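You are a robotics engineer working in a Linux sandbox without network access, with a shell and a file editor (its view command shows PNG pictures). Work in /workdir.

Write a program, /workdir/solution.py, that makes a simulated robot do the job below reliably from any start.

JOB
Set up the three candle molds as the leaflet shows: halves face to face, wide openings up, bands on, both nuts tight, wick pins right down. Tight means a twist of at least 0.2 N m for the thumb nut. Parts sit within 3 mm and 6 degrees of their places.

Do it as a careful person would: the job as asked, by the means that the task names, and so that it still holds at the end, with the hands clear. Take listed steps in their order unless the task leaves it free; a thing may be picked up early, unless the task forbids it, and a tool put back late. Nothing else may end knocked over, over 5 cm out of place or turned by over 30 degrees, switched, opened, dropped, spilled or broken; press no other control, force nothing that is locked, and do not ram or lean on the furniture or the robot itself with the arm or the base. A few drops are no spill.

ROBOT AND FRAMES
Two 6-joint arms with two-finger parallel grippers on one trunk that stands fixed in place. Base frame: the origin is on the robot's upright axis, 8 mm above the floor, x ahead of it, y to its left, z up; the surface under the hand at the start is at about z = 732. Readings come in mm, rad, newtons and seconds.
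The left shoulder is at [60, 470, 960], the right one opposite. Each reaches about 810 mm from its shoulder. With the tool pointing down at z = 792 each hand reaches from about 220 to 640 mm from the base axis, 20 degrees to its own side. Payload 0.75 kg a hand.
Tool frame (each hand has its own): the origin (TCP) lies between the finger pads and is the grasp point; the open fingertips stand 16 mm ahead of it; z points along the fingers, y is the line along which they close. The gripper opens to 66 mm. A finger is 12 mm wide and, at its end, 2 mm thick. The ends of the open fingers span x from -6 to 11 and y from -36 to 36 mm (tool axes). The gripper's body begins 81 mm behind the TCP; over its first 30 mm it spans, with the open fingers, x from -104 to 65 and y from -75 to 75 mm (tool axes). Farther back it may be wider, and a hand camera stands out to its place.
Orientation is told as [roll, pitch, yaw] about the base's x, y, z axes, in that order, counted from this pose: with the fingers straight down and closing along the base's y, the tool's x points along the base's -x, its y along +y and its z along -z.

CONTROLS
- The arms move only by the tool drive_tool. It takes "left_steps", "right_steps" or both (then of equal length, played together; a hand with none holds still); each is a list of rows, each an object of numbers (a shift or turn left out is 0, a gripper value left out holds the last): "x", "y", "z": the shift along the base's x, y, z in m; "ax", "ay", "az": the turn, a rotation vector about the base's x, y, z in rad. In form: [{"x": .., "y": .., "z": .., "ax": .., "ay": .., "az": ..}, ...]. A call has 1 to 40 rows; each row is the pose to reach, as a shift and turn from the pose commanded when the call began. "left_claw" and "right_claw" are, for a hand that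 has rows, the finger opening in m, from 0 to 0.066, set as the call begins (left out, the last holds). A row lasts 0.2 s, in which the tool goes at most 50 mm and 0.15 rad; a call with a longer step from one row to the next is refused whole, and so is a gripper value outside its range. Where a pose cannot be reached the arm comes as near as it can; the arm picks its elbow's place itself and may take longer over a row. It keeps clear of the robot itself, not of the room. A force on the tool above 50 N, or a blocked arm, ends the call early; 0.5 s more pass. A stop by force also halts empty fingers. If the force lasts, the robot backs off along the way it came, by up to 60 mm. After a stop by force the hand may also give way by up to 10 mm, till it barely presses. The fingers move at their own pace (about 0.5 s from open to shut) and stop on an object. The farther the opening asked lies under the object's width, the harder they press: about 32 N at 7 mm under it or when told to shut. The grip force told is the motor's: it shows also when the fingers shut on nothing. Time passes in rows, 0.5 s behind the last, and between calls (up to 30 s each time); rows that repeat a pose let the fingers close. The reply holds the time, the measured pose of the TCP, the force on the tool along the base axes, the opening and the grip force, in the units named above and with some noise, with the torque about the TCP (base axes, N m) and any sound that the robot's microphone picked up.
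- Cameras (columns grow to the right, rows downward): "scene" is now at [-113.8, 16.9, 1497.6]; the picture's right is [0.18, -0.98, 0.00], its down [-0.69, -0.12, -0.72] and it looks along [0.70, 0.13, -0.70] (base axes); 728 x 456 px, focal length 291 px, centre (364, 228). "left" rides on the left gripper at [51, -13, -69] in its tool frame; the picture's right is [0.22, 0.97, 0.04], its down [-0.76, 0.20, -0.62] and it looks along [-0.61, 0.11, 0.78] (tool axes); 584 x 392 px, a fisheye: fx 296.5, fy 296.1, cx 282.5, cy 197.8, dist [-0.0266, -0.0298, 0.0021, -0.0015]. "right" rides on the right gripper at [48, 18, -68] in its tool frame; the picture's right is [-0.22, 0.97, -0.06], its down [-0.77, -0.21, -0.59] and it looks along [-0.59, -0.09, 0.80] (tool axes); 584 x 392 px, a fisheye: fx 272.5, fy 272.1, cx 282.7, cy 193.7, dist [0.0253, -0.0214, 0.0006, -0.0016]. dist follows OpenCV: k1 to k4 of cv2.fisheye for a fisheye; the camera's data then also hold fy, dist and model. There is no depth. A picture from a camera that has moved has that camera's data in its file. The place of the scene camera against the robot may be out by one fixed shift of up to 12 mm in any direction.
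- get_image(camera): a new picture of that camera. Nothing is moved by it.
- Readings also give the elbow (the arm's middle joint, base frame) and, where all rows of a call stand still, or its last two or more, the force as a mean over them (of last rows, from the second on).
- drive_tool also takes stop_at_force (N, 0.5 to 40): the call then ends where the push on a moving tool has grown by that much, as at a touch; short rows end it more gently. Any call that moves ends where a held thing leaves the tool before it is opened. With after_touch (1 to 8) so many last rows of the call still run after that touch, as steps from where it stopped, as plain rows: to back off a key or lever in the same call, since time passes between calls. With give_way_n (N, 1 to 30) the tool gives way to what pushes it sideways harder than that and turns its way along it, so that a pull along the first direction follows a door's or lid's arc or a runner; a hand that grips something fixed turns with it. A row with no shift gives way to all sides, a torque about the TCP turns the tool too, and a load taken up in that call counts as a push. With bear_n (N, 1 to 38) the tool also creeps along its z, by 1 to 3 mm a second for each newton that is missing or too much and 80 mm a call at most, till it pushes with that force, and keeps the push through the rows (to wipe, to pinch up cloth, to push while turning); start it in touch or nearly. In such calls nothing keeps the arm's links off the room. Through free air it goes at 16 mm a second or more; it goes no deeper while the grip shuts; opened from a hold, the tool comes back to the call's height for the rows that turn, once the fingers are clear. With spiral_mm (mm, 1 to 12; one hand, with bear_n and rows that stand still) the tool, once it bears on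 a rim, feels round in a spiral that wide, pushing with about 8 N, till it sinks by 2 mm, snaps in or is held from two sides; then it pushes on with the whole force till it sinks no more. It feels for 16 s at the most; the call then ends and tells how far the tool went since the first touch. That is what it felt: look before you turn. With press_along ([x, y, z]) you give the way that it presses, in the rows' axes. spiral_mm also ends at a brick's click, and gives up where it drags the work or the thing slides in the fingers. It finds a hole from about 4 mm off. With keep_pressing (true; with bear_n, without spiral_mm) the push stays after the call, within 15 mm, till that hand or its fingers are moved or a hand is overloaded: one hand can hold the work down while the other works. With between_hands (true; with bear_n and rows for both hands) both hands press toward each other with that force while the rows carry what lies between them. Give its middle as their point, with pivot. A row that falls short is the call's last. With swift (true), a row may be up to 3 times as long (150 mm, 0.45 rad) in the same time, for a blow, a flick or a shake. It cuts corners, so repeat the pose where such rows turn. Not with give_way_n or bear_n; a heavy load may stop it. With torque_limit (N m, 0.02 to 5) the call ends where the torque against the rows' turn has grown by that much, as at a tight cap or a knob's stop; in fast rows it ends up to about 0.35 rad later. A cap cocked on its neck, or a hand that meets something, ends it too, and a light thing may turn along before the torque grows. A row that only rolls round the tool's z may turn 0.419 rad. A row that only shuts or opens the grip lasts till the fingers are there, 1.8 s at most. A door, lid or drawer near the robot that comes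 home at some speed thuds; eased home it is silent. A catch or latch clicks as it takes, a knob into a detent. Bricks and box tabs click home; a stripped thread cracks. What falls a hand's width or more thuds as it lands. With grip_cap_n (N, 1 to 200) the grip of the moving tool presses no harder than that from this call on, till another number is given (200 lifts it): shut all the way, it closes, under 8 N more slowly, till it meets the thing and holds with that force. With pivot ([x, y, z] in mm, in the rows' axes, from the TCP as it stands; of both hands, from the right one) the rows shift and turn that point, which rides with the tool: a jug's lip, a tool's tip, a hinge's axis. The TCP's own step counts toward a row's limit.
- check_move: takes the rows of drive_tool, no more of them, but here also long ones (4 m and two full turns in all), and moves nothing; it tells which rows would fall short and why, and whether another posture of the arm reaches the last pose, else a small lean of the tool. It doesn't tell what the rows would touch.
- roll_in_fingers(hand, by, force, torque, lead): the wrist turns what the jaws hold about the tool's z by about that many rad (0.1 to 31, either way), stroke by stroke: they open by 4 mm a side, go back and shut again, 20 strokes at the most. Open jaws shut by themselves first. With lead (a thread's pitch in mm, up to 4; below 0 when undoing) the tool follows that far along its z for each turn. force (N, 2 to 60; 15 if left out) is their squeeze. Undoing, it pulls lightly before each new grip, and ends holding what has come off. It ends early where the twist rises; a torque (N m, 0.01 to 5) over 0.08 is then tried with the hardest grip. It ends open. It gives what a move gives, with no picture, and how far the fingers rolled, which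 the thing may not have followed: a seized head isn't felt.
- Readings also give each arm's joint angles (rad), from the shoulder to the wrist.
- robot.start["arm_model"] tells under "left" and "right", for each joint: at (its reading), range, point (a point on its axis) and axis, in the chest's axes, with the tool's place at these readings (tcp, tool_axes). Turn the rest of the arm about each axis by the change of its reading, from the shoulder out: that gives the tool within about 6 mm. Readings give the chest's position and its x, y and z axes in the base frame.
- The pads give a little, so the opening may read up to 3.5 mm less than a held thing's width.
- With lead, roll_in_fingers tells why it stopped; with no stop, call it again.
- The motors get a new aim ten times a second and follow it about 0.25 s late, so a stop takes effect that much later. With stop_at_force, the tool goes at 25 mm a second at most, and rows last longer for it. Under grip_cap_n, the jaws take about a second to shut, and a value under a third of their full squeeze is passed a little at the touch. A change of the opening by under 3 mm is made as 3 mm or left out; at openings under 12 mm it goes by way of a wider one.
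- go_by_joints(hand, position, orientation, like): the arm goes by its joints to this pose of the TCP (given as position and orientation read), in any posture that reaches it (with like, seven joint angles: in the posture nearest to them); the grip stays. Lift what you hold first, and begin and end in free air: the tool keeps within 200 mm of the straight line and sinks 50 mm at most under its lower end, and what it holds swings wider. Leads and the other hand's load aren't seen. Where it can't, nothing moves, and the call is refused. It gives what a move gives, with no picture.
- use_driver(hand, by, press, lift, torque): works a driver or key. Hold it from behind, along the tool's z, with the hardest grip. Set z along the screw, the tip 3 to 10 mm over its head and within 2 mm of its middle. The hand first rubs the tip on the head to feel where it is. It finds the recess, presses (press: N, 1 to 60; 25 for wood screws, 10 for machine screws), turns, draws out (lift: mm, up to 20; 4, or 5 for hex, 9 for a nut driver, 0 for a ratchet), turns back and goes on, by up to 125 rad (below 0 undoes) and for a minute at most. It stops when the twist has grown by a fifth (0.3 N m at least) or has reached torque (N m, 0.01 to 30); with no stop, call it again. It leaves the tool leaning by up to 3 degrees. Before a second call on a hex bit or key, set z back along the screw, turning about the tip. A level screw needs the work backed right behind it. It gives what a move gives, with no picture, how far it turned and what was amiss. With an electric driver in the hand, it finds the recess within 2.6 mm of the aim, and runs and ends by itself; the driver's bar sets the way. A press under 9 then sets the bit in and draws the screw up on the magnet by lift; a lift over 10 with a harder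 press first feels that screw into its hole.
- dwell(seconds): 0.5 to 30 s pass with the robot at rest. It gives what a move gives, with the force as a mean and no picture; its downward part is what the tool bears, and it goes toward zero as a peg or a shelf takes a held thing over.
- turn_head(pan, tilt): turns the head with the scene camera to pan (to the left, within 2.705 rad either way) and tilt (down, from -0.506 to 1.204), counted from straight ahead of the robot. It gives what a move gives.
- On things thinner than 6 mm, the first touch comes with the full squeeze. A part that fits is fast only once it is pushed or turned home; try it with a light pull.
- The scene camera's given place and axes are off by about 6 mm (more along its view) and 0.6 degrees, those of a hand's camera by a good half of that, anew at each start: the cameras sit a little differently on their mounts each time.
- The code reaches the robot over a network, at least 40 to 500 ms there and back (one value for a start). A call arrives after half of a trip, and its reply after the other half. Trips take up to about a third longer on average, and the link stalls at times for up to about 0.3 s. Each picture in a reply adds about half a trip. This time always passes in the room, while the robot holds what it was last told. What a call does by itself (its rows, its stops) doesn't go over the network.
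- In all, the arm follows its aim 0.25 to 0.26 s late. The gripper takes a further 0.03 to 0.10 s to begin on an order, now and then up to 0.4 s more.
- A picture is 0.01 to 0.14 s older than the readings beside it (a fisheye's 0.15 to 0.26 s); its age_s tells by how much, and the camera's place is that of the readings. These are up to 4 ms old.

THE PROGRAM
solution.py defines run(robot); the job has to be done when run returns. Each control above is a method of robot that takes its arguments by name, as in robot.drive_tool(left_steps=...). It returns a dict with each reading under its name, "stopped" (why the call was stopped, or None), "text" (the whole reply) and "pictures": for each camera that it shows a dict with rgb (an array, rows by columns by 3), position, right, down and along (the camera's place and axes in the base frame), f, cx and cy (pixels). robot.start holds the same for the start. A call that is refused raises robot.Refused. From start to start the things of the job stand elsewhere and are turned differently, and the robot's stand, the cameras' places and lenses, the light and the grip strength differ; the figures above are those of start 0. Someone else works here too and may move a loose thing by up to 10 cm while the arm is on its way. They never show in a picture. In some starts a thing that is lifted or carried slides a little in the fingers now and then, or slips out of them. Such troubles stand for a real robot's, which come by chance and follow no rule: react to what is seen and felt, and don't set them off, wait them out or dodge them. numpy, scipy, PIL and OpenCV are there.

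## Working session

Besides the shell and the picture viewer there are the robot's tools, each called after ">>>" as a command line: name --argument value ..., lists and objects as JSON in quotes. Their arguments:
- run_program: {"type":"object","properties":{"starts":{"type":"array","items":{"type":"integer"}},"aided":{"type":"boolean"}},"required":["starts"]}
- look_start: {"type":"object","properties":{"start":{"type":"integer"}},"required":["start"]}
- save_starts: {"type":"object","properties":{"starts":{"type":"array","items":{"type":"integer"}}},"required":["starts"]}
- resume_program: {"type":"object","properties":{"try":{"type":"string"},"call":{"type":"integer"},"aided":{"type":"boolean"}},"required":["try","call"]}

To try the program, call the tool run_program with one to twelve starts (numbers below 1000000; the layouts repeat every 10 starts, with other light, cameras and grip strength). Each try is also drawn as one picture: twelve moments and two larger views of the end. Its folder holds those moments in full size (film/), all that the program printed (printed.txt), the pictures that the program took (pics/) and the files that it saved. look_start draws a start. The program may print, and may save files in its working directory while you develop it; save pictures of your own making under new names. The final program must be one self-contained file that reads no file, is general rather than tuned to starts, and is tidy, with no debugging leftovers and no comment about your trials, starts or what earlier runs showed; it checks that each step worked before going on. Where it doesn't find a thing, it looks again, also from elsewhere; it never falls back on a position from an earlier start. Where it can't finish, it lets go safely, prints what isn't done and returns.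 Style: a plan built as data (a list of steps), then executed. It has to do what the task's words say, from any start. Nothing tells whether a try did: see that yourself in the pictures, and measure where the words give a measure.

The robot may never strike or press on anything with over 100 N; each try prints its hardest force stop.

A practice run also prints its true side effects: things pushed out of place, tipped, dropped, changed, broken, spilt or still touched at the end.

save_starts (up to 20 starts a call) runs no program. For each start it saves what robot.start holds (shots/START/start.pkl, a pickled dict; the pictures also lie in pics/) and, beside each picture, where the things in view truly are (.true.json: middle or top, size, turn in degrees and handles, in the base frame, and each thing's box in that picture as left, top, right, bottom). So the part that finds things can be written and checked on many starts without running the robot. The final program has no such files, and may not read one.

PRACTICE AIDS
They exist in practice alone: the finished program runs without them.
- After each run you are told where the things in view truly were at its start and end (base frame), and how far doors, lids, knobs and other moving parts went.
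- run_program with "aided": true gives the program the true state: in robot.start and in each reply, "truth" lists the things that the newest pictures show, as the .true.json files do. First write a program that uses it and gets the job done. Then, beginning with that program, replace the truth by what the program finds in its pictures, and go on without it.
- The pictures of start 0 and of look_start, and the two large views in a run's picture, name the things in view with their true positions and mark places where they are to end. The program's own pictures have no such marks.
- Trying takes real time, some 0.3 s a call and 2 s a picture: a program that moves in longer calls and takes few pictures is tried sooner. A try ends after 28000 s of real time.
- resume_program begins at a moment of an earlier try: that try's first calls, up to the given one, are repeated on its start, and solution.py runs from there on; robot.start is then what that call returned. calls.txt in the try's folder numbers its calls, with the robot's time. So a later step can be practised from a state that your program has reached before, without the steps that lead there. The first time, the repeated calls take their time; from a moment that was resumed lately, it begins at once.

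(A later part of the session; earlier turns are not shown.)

```bash
cd /workdir && cat src/e_arms.py src/f_scene.py src/g_room.py
```

```text
# --------------------------------------------------------------------------
# The arms
# --------------------------------------------------------------------------

JOINT_OFFSET = np.array([0.02, 0.01, 0.012, 0.05, 0.05, 0.05])
JOINT_DRIFT = np.array([0.7, 0.8, 0.8, 1.5, 1.5, 3.0]) / 1000
JOINT_FRICTION = np.array([1.8, 10.5, 6.5, 3.0, 3.8, 3.0]) / 1000
JOINT_GIVE = np.array([0, 7.7, 6.8, 0, 0, 0]) / 1e6
HAND_WEIGHT, WIDE_OPEN = 4.7, 66


class Arm(Linkage):
    """One arm. Its true joint angles are the read ones plus a fixed offset and a drift that changes as it moves.

    The joints are soft: each comes to rest behind its command by its sag and its friction.
    trim is what has been found of that lag beyond the usual; load (N) is the weight that the hand bears.
    """

    def __init__(self, belief, start, side):
        super().__init__(start, side)
        self.side = side
        self.offset = Unknown(belief, np.zeros(6), np.diag(JOINT_OFFSET ** 2))
        self.drift = Unknown(belief, np.zeros(6), np.diag(JOINT_DRIFT ** 2))
        self.reading = self.joints(read_pose(start, side))
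        self.signs = np.sign((np.delete(start["arm_model"][side]["axis"], 2, 0) * self.chain(self.reading)[2]).sum(1))
        self.trim, self.way, self.friction, self.load = np.zeros(6), np.zeros(6), JOINT_FRICTION, 0
        self.command = self.reading + 0.7 * self.sag(self.reading)
        self.opening, self.twist = start[side + "_gripper_width"], 0.0
        self.camera = Frame(belief, self, inverse(read_pose(start, side)) @ View(start["pictures"][side]).given,
                            np.zeros((6, 6)))

    def read(self, reply):
        """Merge the read tool pose and the read joint angles."""
        q = self.joints(read_pose(reply, self.side))
        J = self.motion(q) / np.array([0.1] * 3 + [0.0009] * 3)[:, None]
        apart = wrap(self.signs * np.delete(reply[self.side + "_joint angles"], 2) - q)
        if np.abs(apart).max() < 0.02:
            q = q + np.linalg.solve(J.T @ J * 0.0006 ** 2 + np.eye(6), apart)
        kept = np.exp(-norm(q - self.reading) / 0.8 - min(0.02, 10 * norm(q - self.reading)))
        self.drift.value = kept * self.drift.value
        self.drift.renew(kept * self.drift.own(), np.diag((1 - kept ** 2) * JOINT_DRIFT ** 2))
        self.reading, self.opening = q, reply[self.side + "_gripper_width"]
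        self.twist = reply[self.side + "_ft_torque"][2]

    def angles(self):
        return self.reading + self.offset.value + self.drift.value

    def pose(self):
        return self.forward(self.angles())

    def jacobian(self):
        return self.motion(self.angles()) @ (self.offset.own() + self.drift.own())

    def solids(self):
        T = self.pose()
        return [solid.placed(T) for solid in hand_solids(self.opening)]

    def sag(self, q):
        T, places, _ = self.chain(q)
        moments = HAND_WEIGHT * (apply(T, -110 * Z) - places) + self.load * (T[:3, 3] - places)
        return -JOINT_GIVE * (moments @ rot(q[0] * Z)[:, 0])

    def commands(self, path):
        """The commands that take the arm through these true joint angles."""
        last, commands = self.angles(), []
        for q in path:
            moving = np.abs(q - last) > 0.0006
            self.way = np.where(moving, np.sign(q - last), self.way)
            last = np.where(moving, q, last)
            commands.append(q - self.offset.value - self.drift.value
                            + self.sag(q) + self.friction * self.way + self.trim)
        return list(np.clip(commands, self.limits[:, 0] + 0.03, self.limits[:, 1] - 0.03))

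    def strain(self):
        """How much farther than usual the joints are behind their command."""
        return self.command - self.reading - self.sag(self.angles()) - self.trim

    def note_lag(self, gain):
        """Learn from where the arm came to rest in free air. A trim that lasts is an error in the command's record."""
        lag = self.strain() - self.friction * self.way
        self.trim = self.trim + gain * lag.clip(-0.02, 0.02)
        if gain and not self.load:
            lasting = self.trim - (1 - gain / 5) * self.trim.clip(-0.008, 0.008)
            self.trim, self.command = self.trim - lasting, self.command - lasting
            self.friction = np.clip(self.friction + 0.1 * gain * lag * self.way * (np.abs(lag).max() < 0.012),
                                    0.4 * JOINT_FRICTION, 2 * JOINT_FRICTION)

    def rows(self, commands):
        """The commands as rows of drive_tool."""
        origin, rows = self.forward(self.command), []
        for T in map(self.forward, commands):
            step = np.r_[(T[:3, 3] - origin[:3, 3]) / 1000, rotvec(T[:3, :3] @ origin[:3, :3].T)]
            rows.append(dict(zip(("x", "y", "z", "ax", "ay", "az"), step.tolist())))
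        self.command = commands[-1]
        return rows

    def stride(self, q0, q1, mm, rad):
        """How many rows of at most that length lie between two postures."""
        steps = np.array([self.motion(q) @ (q1 - q0) for q in np.linspace(q0, q1, 3)])
        return int(max(norm(steps[:, :3], axis=1).max() / mm, norm(steps[:, 3:], axis=1).max() / rad,
                       np.abs(q1 - q0).max() / (1.6 * rad))) + 1

    def swing(self, q0, q1):
        """A path that is straight in the joints."""
        return list(np.linspace(q0, q1, self.stride(q0, q1, 42, 0.13) + 1)[1:])

    def line(self, T0, T1, mm=20):
        """A path that is straight in the room."""
        step = log(inverse(T0) @ T1)
        count = int(max(norm(step[:3]) / mm, norm(step[3:]) / 0.1)) + 1
        return [self.joints(T) for T in between(T0, T1, count + 1)[1:]]

    def raised(self, T, mm):
        """A pose that much higher, drawn in toward the shoulder where it would be out of reach."""
        T = shifted(T, max(mm, 0) * Z)
        wrist = backed(T, self.hand)[:3, 3] - self.shoulder
        reach = np.sqrt(max((0.985 * (self.upper + self.fore)) ** 2 - wrist[2] ** 2, 0))
        return shifted(T, unit(wrist * (1, 1, 0)) * min(0, reach - norm(wrist[:2])) * (mm > 0))

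    def path_slack(self, path):
        """The least slack along a path; below zero also where a joint would have to jump."""
        return min(min(map(self.slack, path)), 0.9 - np.abs(np.diff(path, axis=0)).max(initial=0))

    def own_gap(self, q, body):
        """How near the hand comes to the robot itself, as the robot reckons it."""
        T, places, _ = self.chain(q - self.offset.value)
        limbs = np.vstack([np.linspace(places[1] - 120 * Z, places[1], 4), np.linspace(places[1], places[2], 8)])
        return body.gap(T, np.vstack([SLAB_EDGE, balls(limbs, 62)]))

    def cloud(self):
        """Balls (x, y, z, radius) that cover the arm."""
        T, places, _ = self.chain(self.angles())
        limbs = np.vstack([np.linspace(places[1], places[2], 6), np.linspace(places[2], places[3], 8)])
        hand = np.vstack([np.linspace(solid.centre, solid.corners, 3).reshape(-1, 3) for solid in self.solids()])
        return np.vstack([balls(limbs, 70), balls(hand, 20)])
# --------------------------------------------------------------------------
# Keeping track of the parts
# --------------------------------------------------------------------------

CELL, TABLE_SIDE = 8, 650
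GRID = np.stack(np.meshgrid(np.arange(200, 830, CELL), np.arange(-720, 860, CELL), 0.0, indexing="ij"), -1)[:, :, 0]
WORK_AREA = GRID.reshape(-1, 3)
REDNESS = {BLACK: (-1, 0.07), WHITE: (-1, 0.07), BROWN: (0.15, 1)}


class Scene:
    """The arms, the cameras and the parts as the pictures so far tell them."""

    def __init__(self, start):
        self.belief = Belief()
        self.kit = Kit(self.belief)
        self.arms = [Arm(self.belief, start, side) for side in HANDS]
        self.parts, self.lost, self.mirages, self.middle = [], [], [], 60

    def loose(self, name=None):
        return [part for part in self.parts if name in (None, part.name) and part.parent is None]

    def held(self, arm):
        return next((part for part in self.parts if part.parent is arm), None)

    def seated(self, name=None):
        return [part for part in self.parts if part.seat and name in (None, part.name)]

    def missing(self, name):
        """Whether parts of this kind are still to be found for certain."""
        sure = [part for part in self.parts if part.name == name and (part.trust > 1 or part.parent)]
        return len(sure) < KINDS[name].count

    def drop(self, part):
        for child in self.parts:
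            if child.parent is part:
                child.attach(None)
        self.lost.append((part.name, part.middle()))
        self.parts.remove(part)
        part.forget()

    def screens(self, camera, but=None):
        to_camera = inverse(camera.pose())
        screens = [solid.placed(to_camera) for arm in self.arms
                   for solid in arm.solids()[:len(FINGERS) if camera is arm.camera else None]]
        screens.append(SLAB.placed(to_camera))
        for part in self.parts:
            if part is not but and part.trust > 0:
                T = to_camera @ part.pose()
                screens += [solid.placed(T) for solid in part.shape.solids]
        return screens

    def expect(self, part, camera):
        """A part's pose in the camera frame, its Jacobian, and the covariance to search within."""
        T, J = part.seen_from(camera)
        J = J + np.outer(np.r_[inverse(T)[:3, 3], 0, 0, 0] / self.kit.scale, self.kit.own()[0])
        return T, J, 1.5 * J @ self.belief.cov @ J.T + 9 * self.fit_error(part, T)

    @staticmethod
    def fit_error(part, T):
        """The error that a fitted pose has however clear its edges are."""
        ray = inverse(T)[:3, 3] - part.shape.middle
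        error = spread(0.0008 * norm(ray), 0.12 * norm(ray) / norm(part.shape.high - part.shape.low))
        error[:3, :3] += 0.004 ** 2 * np.outer(ray, ray)
        A = adjoint(pose(part.shape.middle))
        return A @ error @ A.T

    def learn(self, part, camera, fit):
        scale = self.kit.scale
        soften = np.linalg.inv(3 * np.eye(6) + fit.information @ self.fit_error(part, fit.T))

        def compare():
            T, J, _ = self.expect(part, camera)
            return log(inverse(T) @ pose(fit.T[:3, 3] * self.kit.scale / scale, fit.T[:3, :3])), J

        self.belief.absorb(compare, soften @ fit.information, soften @ fit.gradient)

    def follow(self, view, camera, focus=None):
        """Correct the known parts by a picture; gives the fits of those that it should show."""
        fits = {}
        for part in sorted(self.parts, key=lambda part: (KINDS[part.name].count > 1, -part.trust)):
            if not view.shows(apply(part.seen_from(camera)[0], part.shape.points)).any():
                continue
            if part.parent is None:
                part.shake(*((0.1, 0.05) if part is focus or KINDS[part.name].count == 1 else ((1, 1, 0.3), (0.3, 0.3, 3))))
            T, _, cov = self.expect(part, camera)
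            fit = match(view, part.shape, T, cov, self.screens(camera, part), 60 * (part is focus))
            if fit.extent < 25 or fit.share < 0.12:
                continue
            fits[part] = fit
            if fit.good():
                self.learn(part, camera, fit)
                part.trust = min(3, part.trust + (fit.share > 0.5 and fit.score > NEW_SCORE and bool(camera.parent)))
            elif fit.share > 0.6 and fit.extent > 60 and part.parent is None and part.name != "base":
                part.trust = max(-1, part.trust - 1)
        for part in self.loose():
            surplus = len(self.seated(part.name)) == KINDS[part.name].count or part.trust < 2 and not self.missing(part.name)
            if part is not focus and (part.trust < 0 or surplus):
                self.drop(part)
        return fits

    def overlaps(self, shape, T, but=None):
        """Whether a shape at T would reach deep into a part that is known for certain."""
        points = apply(T, np.vstack([np.linspace(solid.centre, solid.corners, 5).reshape(-1, 3) for solid in shape.solids]))
        return any(solid.distance(points).min() < -5 for part in self.parts
                   if part is not but and part.trust > 1 and part.name != "base" for solid in part.solids())

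    def try_turns(self, part, view, camera):
        """Fit a part turned in other ways too, and keep the best."""
        screens, fallen, fits = self.screens(camera, part), not part.upright, []
        twins = KINDS[part.name].twins
        for R in twins:
            T = part.pose() @ turned(np.eye(4), rotvec(R), part.shape.middle)
            fit = match(view, part.shape, inverse(camera.pose()) @ T,
                        resting_cov(self.kit, part.name, T, 4, 10, fallen), screens, 30 * (np.abs(R).max(0).min() > 0.99))
            fits.append((fit.merit() + 0.1 * fit.share + 0.03 * T[2, 2]
                         - self.overlaps(part.shape, camera.pose() @ fit.T, part), fit, R))
        _, fit, R = max(fits, key=lambda entry: entry[0])
        note('  turns', part.name, fit.score, 'by', int(norm(rotvec(R)) / DEG) * int(R[2, 2]), 'next', max([f.score for _, f, _ in fits if norm(rotvec(f.T[:3, :3].T @ fit.T[:3, :3])) % (9 if part.name == 'half' else 2.7) > .7], default=0))  # DEV
        if fit.good():
            part.relabel(R)
            part.loosen(resting_cov(self.kit, part.name, part.pose(), 4, 10, fallen))
            self.learn(part, camera, fit)
        return fit

    def plausible(self, view, camera, name, fit):
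        """Whether a fit may be a part that isn't known yet: on the table, by itself, and of the right colour."""
        shape = self.kit.shape(name)
        middle = apply(fit.T, shape.middle)
        x, y, _ = place = apply(camera.pose(), middle)
        others = [apply(part.seen_from(camera)[0], shape.middle) for part in self.parts if part.name == name]
        inside = apply(fit.T, np.hstack([np.linspace(solid.centre, solid.corners, 6)[:-1] for solid in shape.solids]))
        least, most = REDNESS.get(shape.look, (-1, 1))
        redness = np.median(view.sample(view.tones, view.project(inside))[..., 0]) - np.median(view.tones[..., 0])
        return (WORK_AREA[0, 0] - 20 < x < WORK_AREA[-1, 0] + 20 and abs(y - self.middle) < TABLE_SIDE
                and all(norm(np.cross(other, unit(middle))) > 20 for other in others)
                and sum(norm(place - mirage) < 25 for mirage in self.mirages) < 2
                and least < redness < most and not self.overlaps(shape, camera.pose() @ fit.T))

    def discover(self, view, camera, name, spots=WORK_AREA, fallen=False):
        """Add the parts of that name that the picture shows and that aren't known yet."""
        kind, found = KINDS[name], {}
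        shape = self.kit.shape(name)
        rests = [shape.resting(rot(yaw * DEG * Z) @ R, (self.kit.table + kind.raised / 2) * Z)
                 for R in kind.rests[:None if fallen else 1]
                 for yaw in (kind.yaws[:1] if name in ("pin", "nut") and abs(R[2, 2]) > 0.9 else kind.yaws)]
        screens = self.screens(camera)
        fits, tried = [], []
        for T in search(view, camera.pose(), shape, rests, spots, screens):
            middle = apply(T, shape.middle)
            if len(tried) < 60 and sum(norm(middle - other) < 25 for other in tried) < 6 + 10 * fallen:
                tried.append(middle)
                guess = inverse(camera.pose()) @ T
                cov = resting_cov(self.kit, name, T, 8, kind.yaws.step + 1, fallen)
                ray = inverse(guess)[:3, 3] - shape.middle
                depth = self.belief.cov[1, 1] + fallen * 20 ** 2
                cov[:3, :3] += np.outer(ray, ray) * (self.belief.cov[0, 0] + depth / (ray @ ray))
                near = in_the_way(screens, apply(guess, shape.points))
                fits.append((Fit(view, shape, guess, cov, near, reach=5 + 3 * fallen), T))
        for fit, T in sorted(fits, key=lambda pair: -pair[0].merit() - 0.1 * pair[0].share - 0.02 * pair[1][2, 2]):
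            if (fit.merit() > NEW_SCORE and fit.share > 0.6 and len(found) < kind.count
                    and self.plausible(view, camera, name, fit)):
                part = Part(self.kit, name, T, fallen)
                part.trust = 1
                self.parts.append(part)
                self.learn(part, camera, fit)
                found[part] = fit
                note('  found', name, part.middle(), fit.score, 'up', part.pose()[2, :3])  # DEV
        return found
# --------------------------------------------------------------------------
# Grips, clearances, routes and viewpoints
# --------------------------------------------------------------------------

BACK_OFF, SPARE_OPENING = 45, 10


class Body:
    """Solids that move with the tool."""

    def __init__(self, solids):
        self.planes = np.vstack([solid.planes for solid in solids])
        self.starts = np.cumsum([0] + [len(solid.planes) for solid in solids[:-1]])
        self.corners = np.vstack([solid.corners for solid in solids])
        self.low, self.high = self.corners.min(0), self.corners.max(0)

    def gap(self, T, cloud):
        points, reach = apply(inverse(T), cloud[:, :3]), cloud[:, 3:] + 40
        near = ((points > self.low - reach) & (points < self.high + reach)).all(1)
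        distances = np.maximum.reduceat(self.planes[:, :3] @ points[near].T + self.planes[:, 3:], self.starts)
        return (distances - cloud[near, 3]).min(initial=40)

    def lowest(self, T):
        return (self.corners @ T[2, :3]).min() + T[2, 3]


PALM = Body(HAND_BODY)


class Grip:
    """A way to hold a part: the fingers close along a heading and their tips pass a point by some depth."""

    def __init__(self, point, across, width, depth, lean, roll, merit, tip):
        self.point, self.width, self.merit = np.array(point, float), width, merit
        self.R = rot((across - 90) * DEG * Z) @ rot(lean * DEG * Y) @ TOOL_DOWN @ rot(roll * DEG * Z)
        self.reach = self.R @ (tip - depth * Z)

    def tool(self, T, scale, nearly=4 * DEG):
        """The tool's pose for a part at T; a part that seems nearly level is taken as level."""
        up = T[:3, :3] @ np.round(T[2, :3])
        R = (rot(np.cross(up, Z)) if angle(up, Z) < nearly else np.eye(3)) @ T[:3, :3]
        return pose(apply(T, scale * self.point) - R @ self.reach, R @ self.R)


def grips(points, headings, width, leans, merit=1.0, depth=0, camera_above=1.0, ways=(1, -1), tip=TIP):
    """Grips that lean either way, with the camera on either side; they count less the farther from the first lean."""
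    both_ways = sorted({way * lean for lean in leans for way in ways})
    return [Grip(point, across, width, depth, lean, roll,
                 merit * (1 - abs(abs(lean) - leans[0]) / 200) * (camera_above if lean * (roll - 90) < 0 else 1), tip)
            for point, across, lean, roll in itertools.product(points, headings, both_ways, (0, 180))]


# fitting: grips in which a part can be put in its place; others: grips that only do for moving it;
# alike: turns that leave it the same; lift: how far it is first raised; keys: the points that have to line up;
# play: how far (mm, degrees) it may lie from the middle of its seat.
Handling = namedtuple("Handling", "fitting others alike lift keys play")
HANDLING = {
    "half": Handling(
        grips([(0, 0, 70)], [0], 42, (25, 32, 15, 40, 0), camera_above=0.8)
        + grips([(-16, 0, 70), (16, 0, 70)], [90], 19, (0, 15, 30), 0.6),
        grips([(0, 0, 72)], [0], 42, (55, 68, 80), 0.9, depth=5)
        + grips([(0, 0, 72)], [-24, 24], 46, (55, 68, 80), 0.6, depth=12)
        + grips([(0, 0, 72)], [-45, 45], 43, (68, 55, 80), 0.4, depth=18)
        + grips([(-16, 0, 72), (16, 0, 72)], [90], 19, (45, 55, 68, 80), 0.7)
        + grips([(-16, 0, 76), (16, 0, 76)], [78, 102], 20, (35, 50), 0.5)
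        + grips([(0, 0, 45), (0, 0, 15)], [0], 42, (90, 65, 120, 150), 0.4, depth=5)
        + grips([(-16, 0, 15), (16, 0, 15)], [90], 19, (90, 65, 120, 150), 0.3),
        AS_IS, 40, [(-21, 0, 0), (21, 0, 0)], ((0.5, 0.4, 0.3), (0.5, 0.4, 0.7))),
    "band": Handling(
        grips([(0, 0, 4)], [90], 45.8, (0, 12, 24, 33)) + grips([(0, 0, 4)], [0], 49.6, (0, 12, 24, 33)),
        grips([(0, -21.4, 4), (0, 21.4, 4)], [90], 3, (0, 20, 35), 0.5)
        + grips([(-23.3, 0, 4), (23.3, 0, 4)], [0], 3, (0, 20, 35), 0.5)
        + grips([(0, 0, 7)], [90], 45.8, (40, 46), 0.4) + grips([(0, 0, 7)], [0], 49.6, (40, 46), 0.4),
        turns(Z, 0, 180), 30, [(-21, 0, 0), (21, 0, 0)], ((0.9, 0.8, 0.4), 1)),
    "plate": Handling(
        grips([(0, 0, -4)], [90], 52, (0, 10, 20, 28, 35)) + grips([(0, 0, 1.5)], [90], 52, (0, 10, 20, 28, 35), 0.7),
        grips([(-45, 0, 1.5), (45, 0, 1.5)], [90], 52, (0, 20, 35), 0.2),
        turns(Z, 0, 180), 30, [(x, 0, 0) for x in STUDS], (0.4, (0.4, 0.1, 0.15))),
    "bridge": Handling(
        grips([(0, 0, 10)], [90], 16, (0, 10, 20, 28, 35)),
        grips([(-45, 0, 10), (45, 0, 10)], [90], 16, (0, 20, 35), 0.2)
        + grips([(-95, 0, 8), (95, 0, 8)], [90], 16, (0, 20, 35), 0.06),
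        turns(Z, 0, 180), 30, [(x, 0, 0) for x in STUDS], (0.4, (0.4, 0.1, 0.15))),
    "nut": Handling(
        grips([(0, 0, 4.5)], [90], 28, [0], tip=TIP * Z)[:1],
        grips([(0, 0, 6)], [90], 28, (15, 28, 36), 0.9, ways=[1])
        + grips([(0, 0, 8.5)], [90], 28, (45, 50, 135, 130, 180), 0.5, ways=[1]),
        turns(Z, *range(0, 360, 30)), 30, [(0, 0, 0)], (0.3, 1)),
    "pin": Handling(
        grips([(0, 0, 129)], [90], 15, (15, 30, 45, 60, 75), depth=4, ways=[1]),
        grips([(0, 0, 130)], [90], 15, (90, 115), 0.4, depth=4, ways=[1]),
        turns(Z, *range(0, 360, 15)), 45, [(0, 0, 0)], (0.5, 0.4)),
}


def arm_gap(arm, q, body, cloud):
    """How near the hand, its load or the forearm come to the balls of a cloud."""
    T, places, _ = arm.chain(q)
    along = unit(places[3] - places[2])
    beside = cloud[:, :3] - places[2]
    beside -= np.outer(np.clip(beside @ along, 0, arm.fore), along)
    return min(body.gap(T, cloud), (norm(beside, axis=1) - cloud[:, 3]).min() - 45)


class Room:
    """What stands in a hand's way just now."""

    def __init__(self, scene, without=(), arm=None):
        self.table = scene.kit.table
        self.walls, self.snags = [SLAB] + scene.walls, scene.snags
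        parts = [part for part in scene.parts if part not in without and part.trust > 0]
        self.cloud = np.vstack([SLAB_EDGE, scene.pin_block] + [part.cloud() for part in parts]
                               + ([] if arm is None else [arm.cloud()]))

    def gap(self, arm, q, body):
        T = arm.forward(q)
        return min(arm_gap(arm, q, body, self.cloud), arm.own_gap(q, body), PALM.lowest(T) - self.table - 3,
                   *(wall.distance(apply(T, body.corners)).min() for wall in self.walls))

    def rate(self, arm, T, width, lift):
        """From 0 to 1: how well the hand can take or leave a part at this tool pose."""
        body = open_hand(round(min(width + SPARE_OPENING, WIDE_OPEN)))
        if body.lowest(T) < self.table - 3 or arm.slack(arm.joints(T)) < 0:
            return 0
        poses = [backed(T, BACK_OFF), backed(T, BACK_OFF / 2), T] + [shifted(T, h * lift * Z) for h in (0.3, 0.6, 1)]
        path = [arm.joints(P) for P in poses]
        slack = arm.path_slack(path)
        if slack < 0:
            return 0
        gap = min(self.gap(arm, q, body) for q in path)
        snags = sum(norm(log(inverse(snag) @ T) / np.repeat((20, 0.5), 3)) < 1 for snag in self.snags)
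        return (ramp(gap, 0, 8) * (0.1 + 0.9 * ramp(slack, 0, 0.25)) * 0.3 ** snags
                * (0.3 + 0.7 * ramp(PALM.lowest(T) - self.table, 12, 25)))

    def way_up(self, arm, T, body, back, level):
        """The postures from a tool pose, first back along the fingers and then up to a level over the table."""
        P = backed(T, back)
        return ([arm.joints(T)] + arm.line(T, P) * (back > 0)
                + arm.line(P, arm.raised(P, self.table + level - body.lowest(P))))

    def route(self, arm, T, body):
        """A path to a tool pose, by way of the lowest level that is clear, and how well it keeps its distance."""
        start, best = arm.pose(), (-np.inf, None)
        near = max(norm(apply(start, body.corners) - apply(T, body.corners), axis=1)) < 70
        for out, back, level in itertools.product((0, 110), (0, 110), (0, 125, 180, 230)[not near:]):
            up, down = self.way_up(arm, start, body, back, level), self.way_up(arm, T, body, out, level)[::-1]
            across = arm.swing(up[-1], down[0])
            path = [arm.angles()] + up[1:] + across + down[1:]
            gaps = np.array([self.gap(arm, q, body) for q in path])
            gone = np.clip(np.arange(len(path)) + 1 - len(up), 0, len(across))
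            needs = np.minimum(min(gaps[0], 10) + 6 * gone, gaps[-1].clip(1, 10) + 6 * (len(across) - gone)).clip(max=25)
            merit = 1 + min(0, ((gaps - needs) / needs.clip(5)).min()) + 4 * min(0, arm.path_slack(path) + 0.05)
            if merit > best[0]:
                best = merit, path[1:]
                self.why = out, back, level, gaps.min(), gaps.argmin(), arm.path_slack(path), len(up), len(across), len(down)  # DEV
            if merit > 0.7:
                break
        return best

    def vantage(self, arm, points, solids, distance, slope, blind=0 * X):
        """A tool pose from which the camera sees the points, best from that far and steep, not along blind."""
        target, now, options = points.mean(0), arm.angles(), []
        gaze = rot(np.cross(unit(TIP + 18 * X - arm.camera.value[:3, 3]), Z))
        for yaw, down, spin in itertools.product(range(0, 360, 20), range(15, 90, 15), range(0, 360, 60)):
            look = rot(yaw * DEG * Z) @ rot((90 + down) * DEG * Y)
            R = look @ rot(spin * DEG * Z) @ gaze
            for farther in (1, 1.3, 1.7, 2.2):
                T = pose(target - farther * distance * look[:, 2] - R @ arm.camera.value[:3, 3], R)
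                q = arm.joints(T)
                if arm.slack(q) > 0.1:
                    options.append((1.5 * farther + abs(down - slope) / 30 + 0.12 * norm(q - now)
                                    + norm(backed(T, arm.hand)[:3, 3] - arm.shoulder) / 300
                                    + 3 * (unit(look[:2, 2]) @ blind[:2]) ** 2, T, q))
        body, best, blocked = open_hand(WIDE_OPEN), (np.inf, None), 0
        for cost, T, q in sorted(options, key=lambda option: option[0]):
            if cost > best[0] or blocked > 20:
                break
            if body.lowest(T) > self.table + 60 and self.gap(arm, q, body) > 25:
                to_camera = inverse(T @ arm.camera.value)
                seen = apply(to_camera, points)
                cost += 5 * hidden(seen, in_the_way([s.placed(to_camera) for s in solids], seen), 1, 6).mean()
                if cost < best[0] and self.route(arm, T, body)[0] > 0.4:
                    best = cost, T
                blocked += cost < best[0]
        return best[1]


@lru_cache(None)
def open_hand(opening):
    return Body(hand_solids(opening))
```

```bash
cd /workdir && cat src/h_rig.py src/i_hands.py
```

```text
# --------------------------------------------------------------------------
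# Driving the robot and looking at things
# --------------------------------------------------------------------------

PARKED = {"left": pose((290, 500, 1040), TOOL_DOWN), "right": pose((290, -500, 1040), TOOL_DOWN)}
# The stretches of the table that each hand looks over, their y counted from the base's first place.
LOOKOUTS = {"left": [(480, 60), (680, 120), (660, 380), (420, 380), (320, 150)],
            "right": [(480, -80), (620, -280), (520, -420), (340, -300)]}
SNAG = 7


class Trouble(Exception):
    """Something didn't work; the step may be tried again."""


class Rig(Scene):
    def __init__(self, robot):
        super().__init__(robot.start)
        self.robot, self.head, self.base = robot, None, None
        self.walls, self.snags, self.pin_block = [], [], np.zeros((0, 4))
        self.fits = {}

    def other(self, arm):
        return self.arms[arm is self.arms[0]]

    def call(self, control, **arguments):
        reply = getattr(self.robot, control)(**arguments)
        for arm in self.arms:
            arm.read(reply)
        return reply

    def play(self, commands, openings=None, **options):
        """Send each arm its commands, a row each, and set the openings given."""
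        count = max(map(len, commands.values()))
        table = {arm: [arm.command] + list(qs) + [qs[-1]] * (count - len(qs)) for arm, qs in commands.items()}
        rows = {arm: [] for arm in table}
        for i in range(count):
            pieces = max(arm.stride(qs[i], qs[i + 1], 49, 0.147) for arm, qs in table.items())
            for arm, qs in table.items():
                rows[arm] += list(np.linspace(qs[i], qs[i + 1], pieces + 1)[1:])
        for arm, opening in (openings or {}).items():
            options[arm.side + "_claw"] = float(np.clip(opening, 0, WIDE_OPEN)) / 1000
        for first in range(0, max(map(len, rows.values())), 40):
            steps = {arm.side + "_steps": arm.rows(qs[first:first + 40]) for arm, qs in rows.items()}
            reply = self.call("drive_tool", **steps, **options)
            short = bool(reply["stopped"]) or "out of reach" in reply["text"]
            astray = [arm for arm in rows if short and (reply["stopped"] or np.abs(arm.strain()).max() > 0.025)]
            for arm in astray:
                arm.command = arm.command - arm.strain()
            if astray:
                self.check_fingers(*astray)
                raise Trouble("a move ended early: " + (reply["stopped"] or "out of reach"))

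    def check_fingers(self, *arms):
        for arm in arms:
            part = self.held(arm)
            if part and arm.opening < min(part.width / 2 - 1, 6):
                self.drop(part)
                raise Trouble(f"the {part.name} has slipped out")

    def move(self, paths, openings=None, gain=0.6):
        """Follow paths of true joint angles and come to rest; with a gain, they end in free air."""
        self.play({arm: arm.commands(path + path[-1:]) for arm, path in paths.items()}, openings)
        for arm in paths:
            arm.note_lag(gain)

    def glide(self, arm, T, mm=12, gain=0.6, opening=None):
        """Go straight to a tool pose, that many mm a row."""
        self.move({arm: arm.line(arm.pose(), T, mm)}, None if opening is None else {arm: opening}, gain)

    def settle(self, arm, T, points=(TIP,), within=0.8):
        """Go to a tool pose in free air and correct till these points of the tool frame are there."""
        for attempt in range(4):
            self.glide(arm, T, 6, 0.4 if attempt else 0.6)
            miss = norm((apply(arm.pose(), points) - apply(T, points)) * (1, 1, 0.5), axis=1).max()
            if miss > 3: note('  settle miss', miss, 'attempt', attempt, arm.trim * 1000)  # DEV
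            if miss < within:
                break
            if miss > SNAG and attempt:
                self.snags.append(T)
                raise Trouble("something is in the hand's way")

    def set_fingers(self, openings, rows=4, **options):
        self.play({arm: [arm.command] * rows for arm in openings}, openings, **options)

    def travel(self, arm, T, opening=None):
        """Go to a tool pose over whatever is in the way; the other arm makes room if it has to."""
        load = self.held(arm)
        body = Body(hand_solids(max(arm.opening, opening or 0))
                    + ([solid.placed(load.value) for solid in load.shape.solids] if load else []))
        other, parking = self.other(arm), T is PARKED[arm.side]
        if not parking and not self.held(other):
            cloud = other.cloud()
            if min(arm_gap(arm, q, body, cloud) for q in Room(self, [load]).route(arm, T, body)[1]) < 35:
                self.park(other)
        room = Room(self, [load], other)
        merit, path = room.route(arm, T, body)
        if merit < 0.7: note('  route merit', merit, arm.side, arm.pose()[:3, 3], T[:3, 3], other.pose()[:3, 3], *room.why)  # DEV
        if merit < 0 and not parking:
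            raise Trouble("there is no clear way for the hand")
        self.move({arm: path}, None if opening is None else {arm: opening})
        if load:
            load.slip(3, 4)

    def park(self, *arms):
        for arm in sorted(arms, key=lambda arm: -arm.pose()[2, 3]):
            if norm(arm.pose()[:3, 3] - PARKED[arm.side][:3, 3]) > 30:
                self.travel(arm, PARKED[arm.side])

    def picture(self, camera):
        return View(self.robot.get_image(camera=camera)["pictures"][camera])

    def look(self, arm, focus=None):
        """Take a picture with a hand camera and learn from it; gives the view and the fits."""
        view = self.picture(arm.side)
        snapshot(self, focus)  # DEV
        fits = self.fits = self.follow(view, arm.camera, focus)
        overlay(view, fits.values(), arm.side)  # DEV
        note('  look', arm.side, *[f"{'*' * (p is focus)}{p.name}:{f.score:.2f}/{f.surprise:.0f}" for p, f in fits.items() if p is focus or p is self.base or not f.good()])  # DEV
        return view, fits

    def face(self, arms, points, distance, slope, blind=0 * X, ignoring=()):
        """Bring the first of these arms that can to where its camera shows the points; gives that arm."""
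        for arm in arms:
            other = self.other(arm)
            solids = [solid for part in self.parts if part not in ignoring for solid in part.solids()]
            if not self.held(other) and norm(other.pose()[:2, 3] - points.mean(0)[:2]) < 330:
                self.park(other)
            T = Room(self, (), other).vantage(arm, points, solids + other.solids() + [SLAB], distance, slope, blind)
            if T is not None:
                self.travel(arm, T, WIDE_OPEN)
                return arm
        return None

    def free_arms(self, point):
        """The empty-handed arms, the one nearer to the point first."""
        return sorted((arm for arm in self.arms if not self.held(arm)), key=lambda arm: norm(arm.shoulder - point))

    def overview(self):
        """A picture of the whole table with the arms out of the way."""
        self.park(*self.arms)
        view = self.picture("scene")
        self.head = self.head or Frame(self.belief, None, view.given, spread(9, 0.6))
        fits = self.follow(view, self.head)
        overlay(view, fits.values(), 'scene')  # DEV
        return view

    def table_tones(self):
        """How each cell of the table differs in tone from the bare mat."""
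        view = self.overview()
        tones = view.sample(view.tones, view.project(apply(inverse(self.head.pose()), GRID + self.kit.table * Z)))
        mat = (np.abs(GRID[..., 1] - self.middle) < TABLE_SIDE - 100) & (GRID[..., 0] > 224)
        return np.where(mat[..., None], tones - np.median(tones[mat & (GRID[..., 0] < 600)], axis=0), -1)

    def scan(self, arms, spot, names, fallen=False):
        """Look over a stretch of the table with a hand camera for parts of these kinds."""
        arm = self.face(arms, np.r_[spot[:2], self.kit.table + 30][None], 330, 60, ignoring=self.parts)
        if arm:
            view, _ = self.look(arm)
            for name in filter(self.missing, names):
                self.discover(view, arm.camera, name, fallen=fallen)

    def sweep(self, names, fallen=False, enough=lambda: False):
        for stretches in itertools.zip_longest(*LOOKOUTS.values()):
            for arm, stretch in zip(self.arms, stretches):
                if stretch and not self.held(arm) and not enough():
                    self.scan([arm], stretch + chance.normal((0, self.middle), 60 * fallen), names, fallen)

    def inspect(self, part):
        """Look at a loose part from close by, at a doubtful one from two sides; tells whether it is there."""
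        distance, blind = max(180, part.shape.high[0] * 1.8), 0 * X
        sure = part.trust > 1 and part.upright
        for slope in (45 if part.name == "pin" else 60, 42):
            arm = self.face(self.free_arms(part.middle()), apply(part.pose(), part.shape.points[::12]), distance,
                            slope, blind, [part])
            if arm is None:
                break
            part.shake((1, 1, 0.3), (0.3, 0.3, 3))
            view, _ = self.look(arm, part)
            fit = self.try_turns(part, view, arm.camera)
            if fit.good() and (sure or blind.any()):
                part.trust = 3
                return True
            if not (fit.good() or sure and fit.score > 0.4):
                break
            blind = unit((part.middle() - arm.camera.pose()[:3, 3]) * (1, 1, 0))
        note('  lost', part.name, part.middle())  # DEV
        self.mirages.append(part.middle())
        self.drop(part)
        return False

    def find_lost(self):
        """Look for the parts that have gone from sight around where they last were."""
        lost, self.lost = self.lost, []
        for name, spot in reversed(lost):
            if sum(part.name == name for part in self.parts) < KINDS[name].count:
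                self.scan(self.free_arms(spot), spot, [name], True)

    def search_for(self, name):
        """Make sure that a loose part of this kind is known."""
        self.find_lost()
        if not self.loose(name):
            self.discover(self.overview(), self.head, name, fallen=True)
        self.sweep([name], True, lambda: self.loose(name))
        if not self.loose(name):
            raise Trouble(f"no {name} is to be seen")
# --------------------------------------------------------------------------
# Picking parts up and putting them down
# --------------------------------------------------------------------------

Hold = namedtuple("Hold", "rating arm grip turn")
NO_HOLD, ANY_HOLD = Hold(0, None, None, None), Hold(1, None, None, None)


def best_pair(takes, leaves=None):
    """The hold that does best both for taking and for leaving a part."""
    leaves = dict.fromkeys(takes, ANY_HOLD) if leaves is None else leaves
    return max((hold._replace(rating=hold.rating * leaves[key].rating * hold.grip.merit)
                for key, hold in takes.items() if key in leaves), key=lambda hold: hold.rating, default=NO_HOLD)


class Hands(Rig):
    def holds(self, room, name, T, lift, keys):
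        """Of the (arm, grip) pairs, those that work on a part at T, best first."""
        found = []
        for arm, grip in keys:
            best = NO_HOLD
            for turn in HANDLING[name].alike:
                rating = room.rate(arm, grip.tool(T @ pose(R=turn), self.kit.scale), grip.width * self.kit.scale, lift)
                if rating > best.rating:
                    best = Hold(rating, arm, grip, turn)
                if rating == 1:
                    break
            found += [best] * int(best.rating > 0)
        return {hold[1:3]: hold for hold in sorted(found, key=lambda hold: -hold.rating * hold.grip.merit)}

    def takes(self, part, without=()):
        handling = HANDLING[part.name]
        return self.holds(Room(self, [part, *without]), part.name, part.pose(), handling.lift,
                          itertools.product(self.arms, handling.fitting + handling.others))

    def free_space(self, keep_out=None):
        """For each cell of the table, how far the bare mat reaches around it."""
        bare = (np.abs(self.table_tones()) < (0.035, 0.035, 0.35)).all(-1)
        taken = np.vstack([other.cloud()[:, :2] for other in self.parts if other.parent not in self.arms])
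        bare &= cKDTree(taken).query(GRID[..., :2])[0] > CELL
        for solid in self.base.solids()[:1] + [keep_out] * (keep_out is not None):
            bare &= solid.distance(WORK_AREA + (self.kit.table + 10) * Z).reshape(bare.shape) > 0
        return CELL * ndimage.distance_transform_edt(bare)

    def bare_places(self, part, space, rests):
        """Poses in which the part could rest on the bare mat, with how roomy they are (0 to 1), in random order."""
        places = []
        for spot in chance.permutation(GRID[(space > 25) & (GRID[..., 0] < 620)])[:1500]:
            R = rot(chance.uniform(-np.pi, np.pi) * Z) @ chance.choice(rests)
            T = part.shape.resting(R, spot + self.kit.table * Z)
            cells = (part.cloud(T)[::3, :2] - GRID[0, 0, :2]) / CELL
            least = ndimage.map_coordinates(space, cells.T, order=1).min()
            if least > 14:
                places.append((0.3 + 0.7 * ramp(least, 14, 45), T))
        return places

    def stopover(self, part, takes, leaves, keep_out=None):
        """The best hold and place for putting a part on the table, as near upright as can be, to be taken anew."""
        space, best = self.free_space(keep_out), (0, None, None)
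        rests = KINDS[part.name].rests[part.name == "pin":]
        for _, alike in itertools.groupby(rests, lambda R: round(R[2, 2])):
            if takes and best[0] == 0:
                best = self.best_place(part, takes, leaves, self.bare_places(part, space, list(alike)))
        return best

    def best_place(self, part, takes, leaves, places):
        firsts, seconds = ([key for arm in self.arms for key in [key for key in holds if key[0] is arm][:8]]
                           for holds in (takes, leaves))
        room, limit, best = Room(self, [part]), best_pair(takes).rating, (0, None, None)
        reach = [max(min(norm((arm.shoulder - T[:3, 3])[:2]) for arm, _ in keys) for keys in (firsts, seconds or firsts))
                 for _, T in places]
        places = sorted(((roominess * (1 - ramp(abs(far - 400), 100, 350)), T)
                         for (roominess, T), far in zip(places, reach)), key=lambda place: -round(place[0], 1))
        for tried, (roominess, T) in enumerate(places):
            if best[0] > limit * roominess * (1 - tried / 400):
                break
            first = best_pair(takes, self.holds(room, part.name, T, 30, firsts))
            if first.rating * roominess > best[0]:
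                second = best_pair(self.holds(room, part.name, T, 30, seconds), leaves)
                rating = first.rating * roominess * (0.01 + second.rating)
                if rating > best[0]:
                    best = rating, first, T
        return best

    def pick(self, part, hold, lift=0):
        arm, width = hold.arm, hold.grip.width * self.kit.scale
        part.relabel(hold.turn)
        T = hold.grip.tool(part.pose(), self.kit.scale)
        note('pick', part.name, part.middle(), arm.side, 'rating', hold.rating, 'lean', angle(T[:3, 2], -Z) / DEG, 'width', width, 'camera', 'above' if T[2, 0] > 0 else 'below')  # DEV
        self.travel(arm, backed(T, BACK_OFF), WIDE_OPEN)
        for _ in range(3):
            fit = self.look(arm, part)[1].get(part)
            before, T = T, hold.grip.tool(part.pose(), self.kit.scale)
            change = log(inverse(before) @ T)
            if fit is None or not fit.good() or norm(change[:3]) > 20 or norm(change[3:]) > 15 * DEG:
                raise Trouble(f"the {part.name} isn't where it was")
            if norm(change[:3]) < 3:
                break
            self.glide(arm, backed(T, BACK_OFF))
        self.glide(arm, backed(T, 32), opening=width + SPARE_OPENING + 4)
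        self.reach_in(arm, T)
        part.attach(arm)
        part.width = width
        self.set_fingers({arm: 0})
        note('  width', arm.opening, 'of', width)  # DEV
        part.shake(1.5, 2)
        part.slip(2, 3)
        if abs(arm.opening + 1 - width) > 6:
            self.snags.append(T)
            self.let_go(arm, None)
            raise Trouble(f"the fingers missed the {part.name}")
        self.glide(arm, shifted(T, max(lift, HANDLING[part.name].lift) * Z), 8)

    def reach_in(self, arm, T):
        """Bring the open fingers round a part: line them up, go in, and stop if they meet something."""
        def miss():
            return apply(inverse(T) @ arm.pose(), TIP) - TIP

        if norm(miss()[:2]) > 3:
            self.settle(arm, backed(T, 30), within=3)
        for attempt in range(3):
            self.glide(arm, T, 6, gain=0)
            if norm(miss()) > 4: note('  reach miss', miss(), 'attempt', attempt, arm.trim * 1000)  # DEV
            if norm(miss()) > SNAG * (1 if attempt else 1.5):
                self.snags.append(T)
                self.glide(arm, backed(T, BACK_OFF))
                raise Trouble("something is in the fingers' way")
            arm.note_lag(0.4 if attempt else 0.6)
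            if norm(miss()) < 1.4:
                break

    def let_go(self, arm, parent):
        """Open the fingers and draw them back; the part stays with its new parent."""
        part = self.held(arm)
        part.attach(parent)
        part.shake(1.5, 2)
        self.set_fingers({arm: arm.opening + SPARE_OPENING})
        self.glide(arm, backed(arm.pose(), BACK_OFF), 8)

    def check_load(self, arm):
        """See how the part sits in the fingers; tells whether it was made out."""
        part = self.held(arm)
        for least in (CLEAR_SCORE, KEEP_SCORE, KEEP_SCORE):
            self.check_fingers(arm)
            fit = self.look(arm, part)[1].get(part)
            if fit and fit.good() and fit.score > least:
                return True
            part.slip(6, 12)
        return False

    def best_turn(self, arm, T, lift):
        """Of the poses that look the same as T, the one in which the held part is best left."""
        part = self.held(arm)
        room = Room(self, [part])
        options = [T @ pose(R=turn) for turn in HANDLING[part.name].alike]
        ratings = [room.rate(arm, P @ inverse(part.value), arm.opening, lift) for P in options]
        if max(ratings) == 0:
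            raise Trouble(f"the {part.name} can't be put there as it is held")
        return options[np.argmax(ratings)]

    def put_down(self, arm, T):
        part = self.held(arm)
        self.check_load(arm)
        T = self.best_turn(arm, T, 25)
        note('put down', part.name, T[:3, 3])  # DEV
        self.travel(arm, shifted(T, 25 * Z) @ inverse(part.value))
        self.check_load(arm)
        T = shifted(T, (self.kit.table - apply(T, part.shape.corners)[:, 2].min()) * Z)
        self.settle(arm, shifted(T, 6 * Z) @ inverse(part.value), within=2)
        self.glide(arm, shifted(T, -4 * Z) @ inverse(part.value), 2, gain=0)
        note('  rests at', part.pose()[2, 3] - T[2, 3], 'up', T[2, 2])  # DEV
        self.let_go(arm, None)

    def put_away(self, arm):
        """Put the held part on any bare place."""
        part = self.held(arm)
        space, room = self.free_space(), Room(self, [part])
        for rest in KINDS[part.name].rests[part.name == "pin":]:
            places = self.bare_places(part, space, [rest @ turn for turn in HANDLING[part.name].alike])
            ratings = [roominess * room.rate(arm, T @ inverse(part.value), arm.opening, 25) for roominess, T in places]
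            if any(ratings):
                return self.put_down(arm, places[np.argmax(ratings)][1])
        raise Trouble(f"there is no place for the {part.name}")

    def put_anyhow(self, arm):
        """Lower the held part, as it hangs, onto the table beside the robot."""
        self.park(arm)
        lowest = min(open_hand(WIDE_OPEN).lowest(arm.pose()), self.held(arm).cloud()[:, 2].min())
        self.glide(arm, shifted(arm.pose(), (self.kit.table + 3 - lowest) * Z))
        self.let_go(arm, None)

    def fetch(self, name, T, lift):
        """Pick up a part of this kind so that it can be left at T; gives the arm."""
        inspected = []
        for _ in range(12):
            self.search_for(name)
            near = [part for part in self.loose(name) if norm(part.pose()[:2, 3] - T[:2, 3]) < 25]
            leaves = self.holds(Room(self, near), name, T, lift, itertools.product(self.arms, HANDLING[name].fitting))
            if not leaves:
                raise Trouble(f"the place for the {name} can't be reached")
            takes = {part: self.takes(part) for part in near or self.loose(name)}
            part = max(takes, key=lambda part: min(best_pair(takes[part], leaves).rating, 0.7) + 0.1 * part.trust
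                       + 0.3 * best_pair(takes[part]).rating + 0.2 * (part in inspected))
            if part not in inspected:
                self.inspect(part)
                inspected.append(part)
                continue
            hold = best_pair(takes[part], leaves)
            if hold.rating < (0.03 if name == "pin" else 0.3):
                rating, first, place = self.stopover(part, takes[part], leaves)
                note('  direct', hold.rating, 'stopover', rating, 'leaves', [round(h.rating, 2) for h in leaves.values()][:3])  # DEV
                if rating > 1.5 * hold.rating:
                    self.pick(part, first, lift * bool(near))
                    self.put_down(first.arm, place)
                    inspected.remove(part)
                    continue
            if hold.rating > 0.02:
                self.pick(part, hold, lift * bool(near))
                return hold.arm
            self.make_room(part)
        raise Trouble(f"no {name} could be taken")

    def make_room(self, part):
        """Move a neighbour that keeps the hand from a part."""
        middle = part.middle()
        near = sorted((other for other in self.loose() if other not in (part, self.base)),
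                      key=lambda other: norm(other.cloud()[:, :2] - middle[:2], axis=1).min())
        for count, neighbour in enumerate(near[:5], 1):
            if best_pair(self.takes(part, near[:count])).rating > 0.05:
                return self.set_aside(neighbour, block((-150, -150, -99), (150, 150, 99)).placed(pose(middle)))
        raise Trouble(f"the {part.name} can't be reached")

    def set_aside(self, part, keep_out):
        if not self.inspect(part):
            return
        from_above = dict.fromkeys(itertools.product(self.arms, HANDLING[part.name].fitting[:2]), ANY_HOLD)
        _, hold, place = self.stopover(part, self.takes(part), from_above, keep_out)
        if hold is None:
            raise Trouble(f"the {part.name} can't be moved out of the way")
        self.pick(part, hold)
        self.put_down(hold.arm, place)
```

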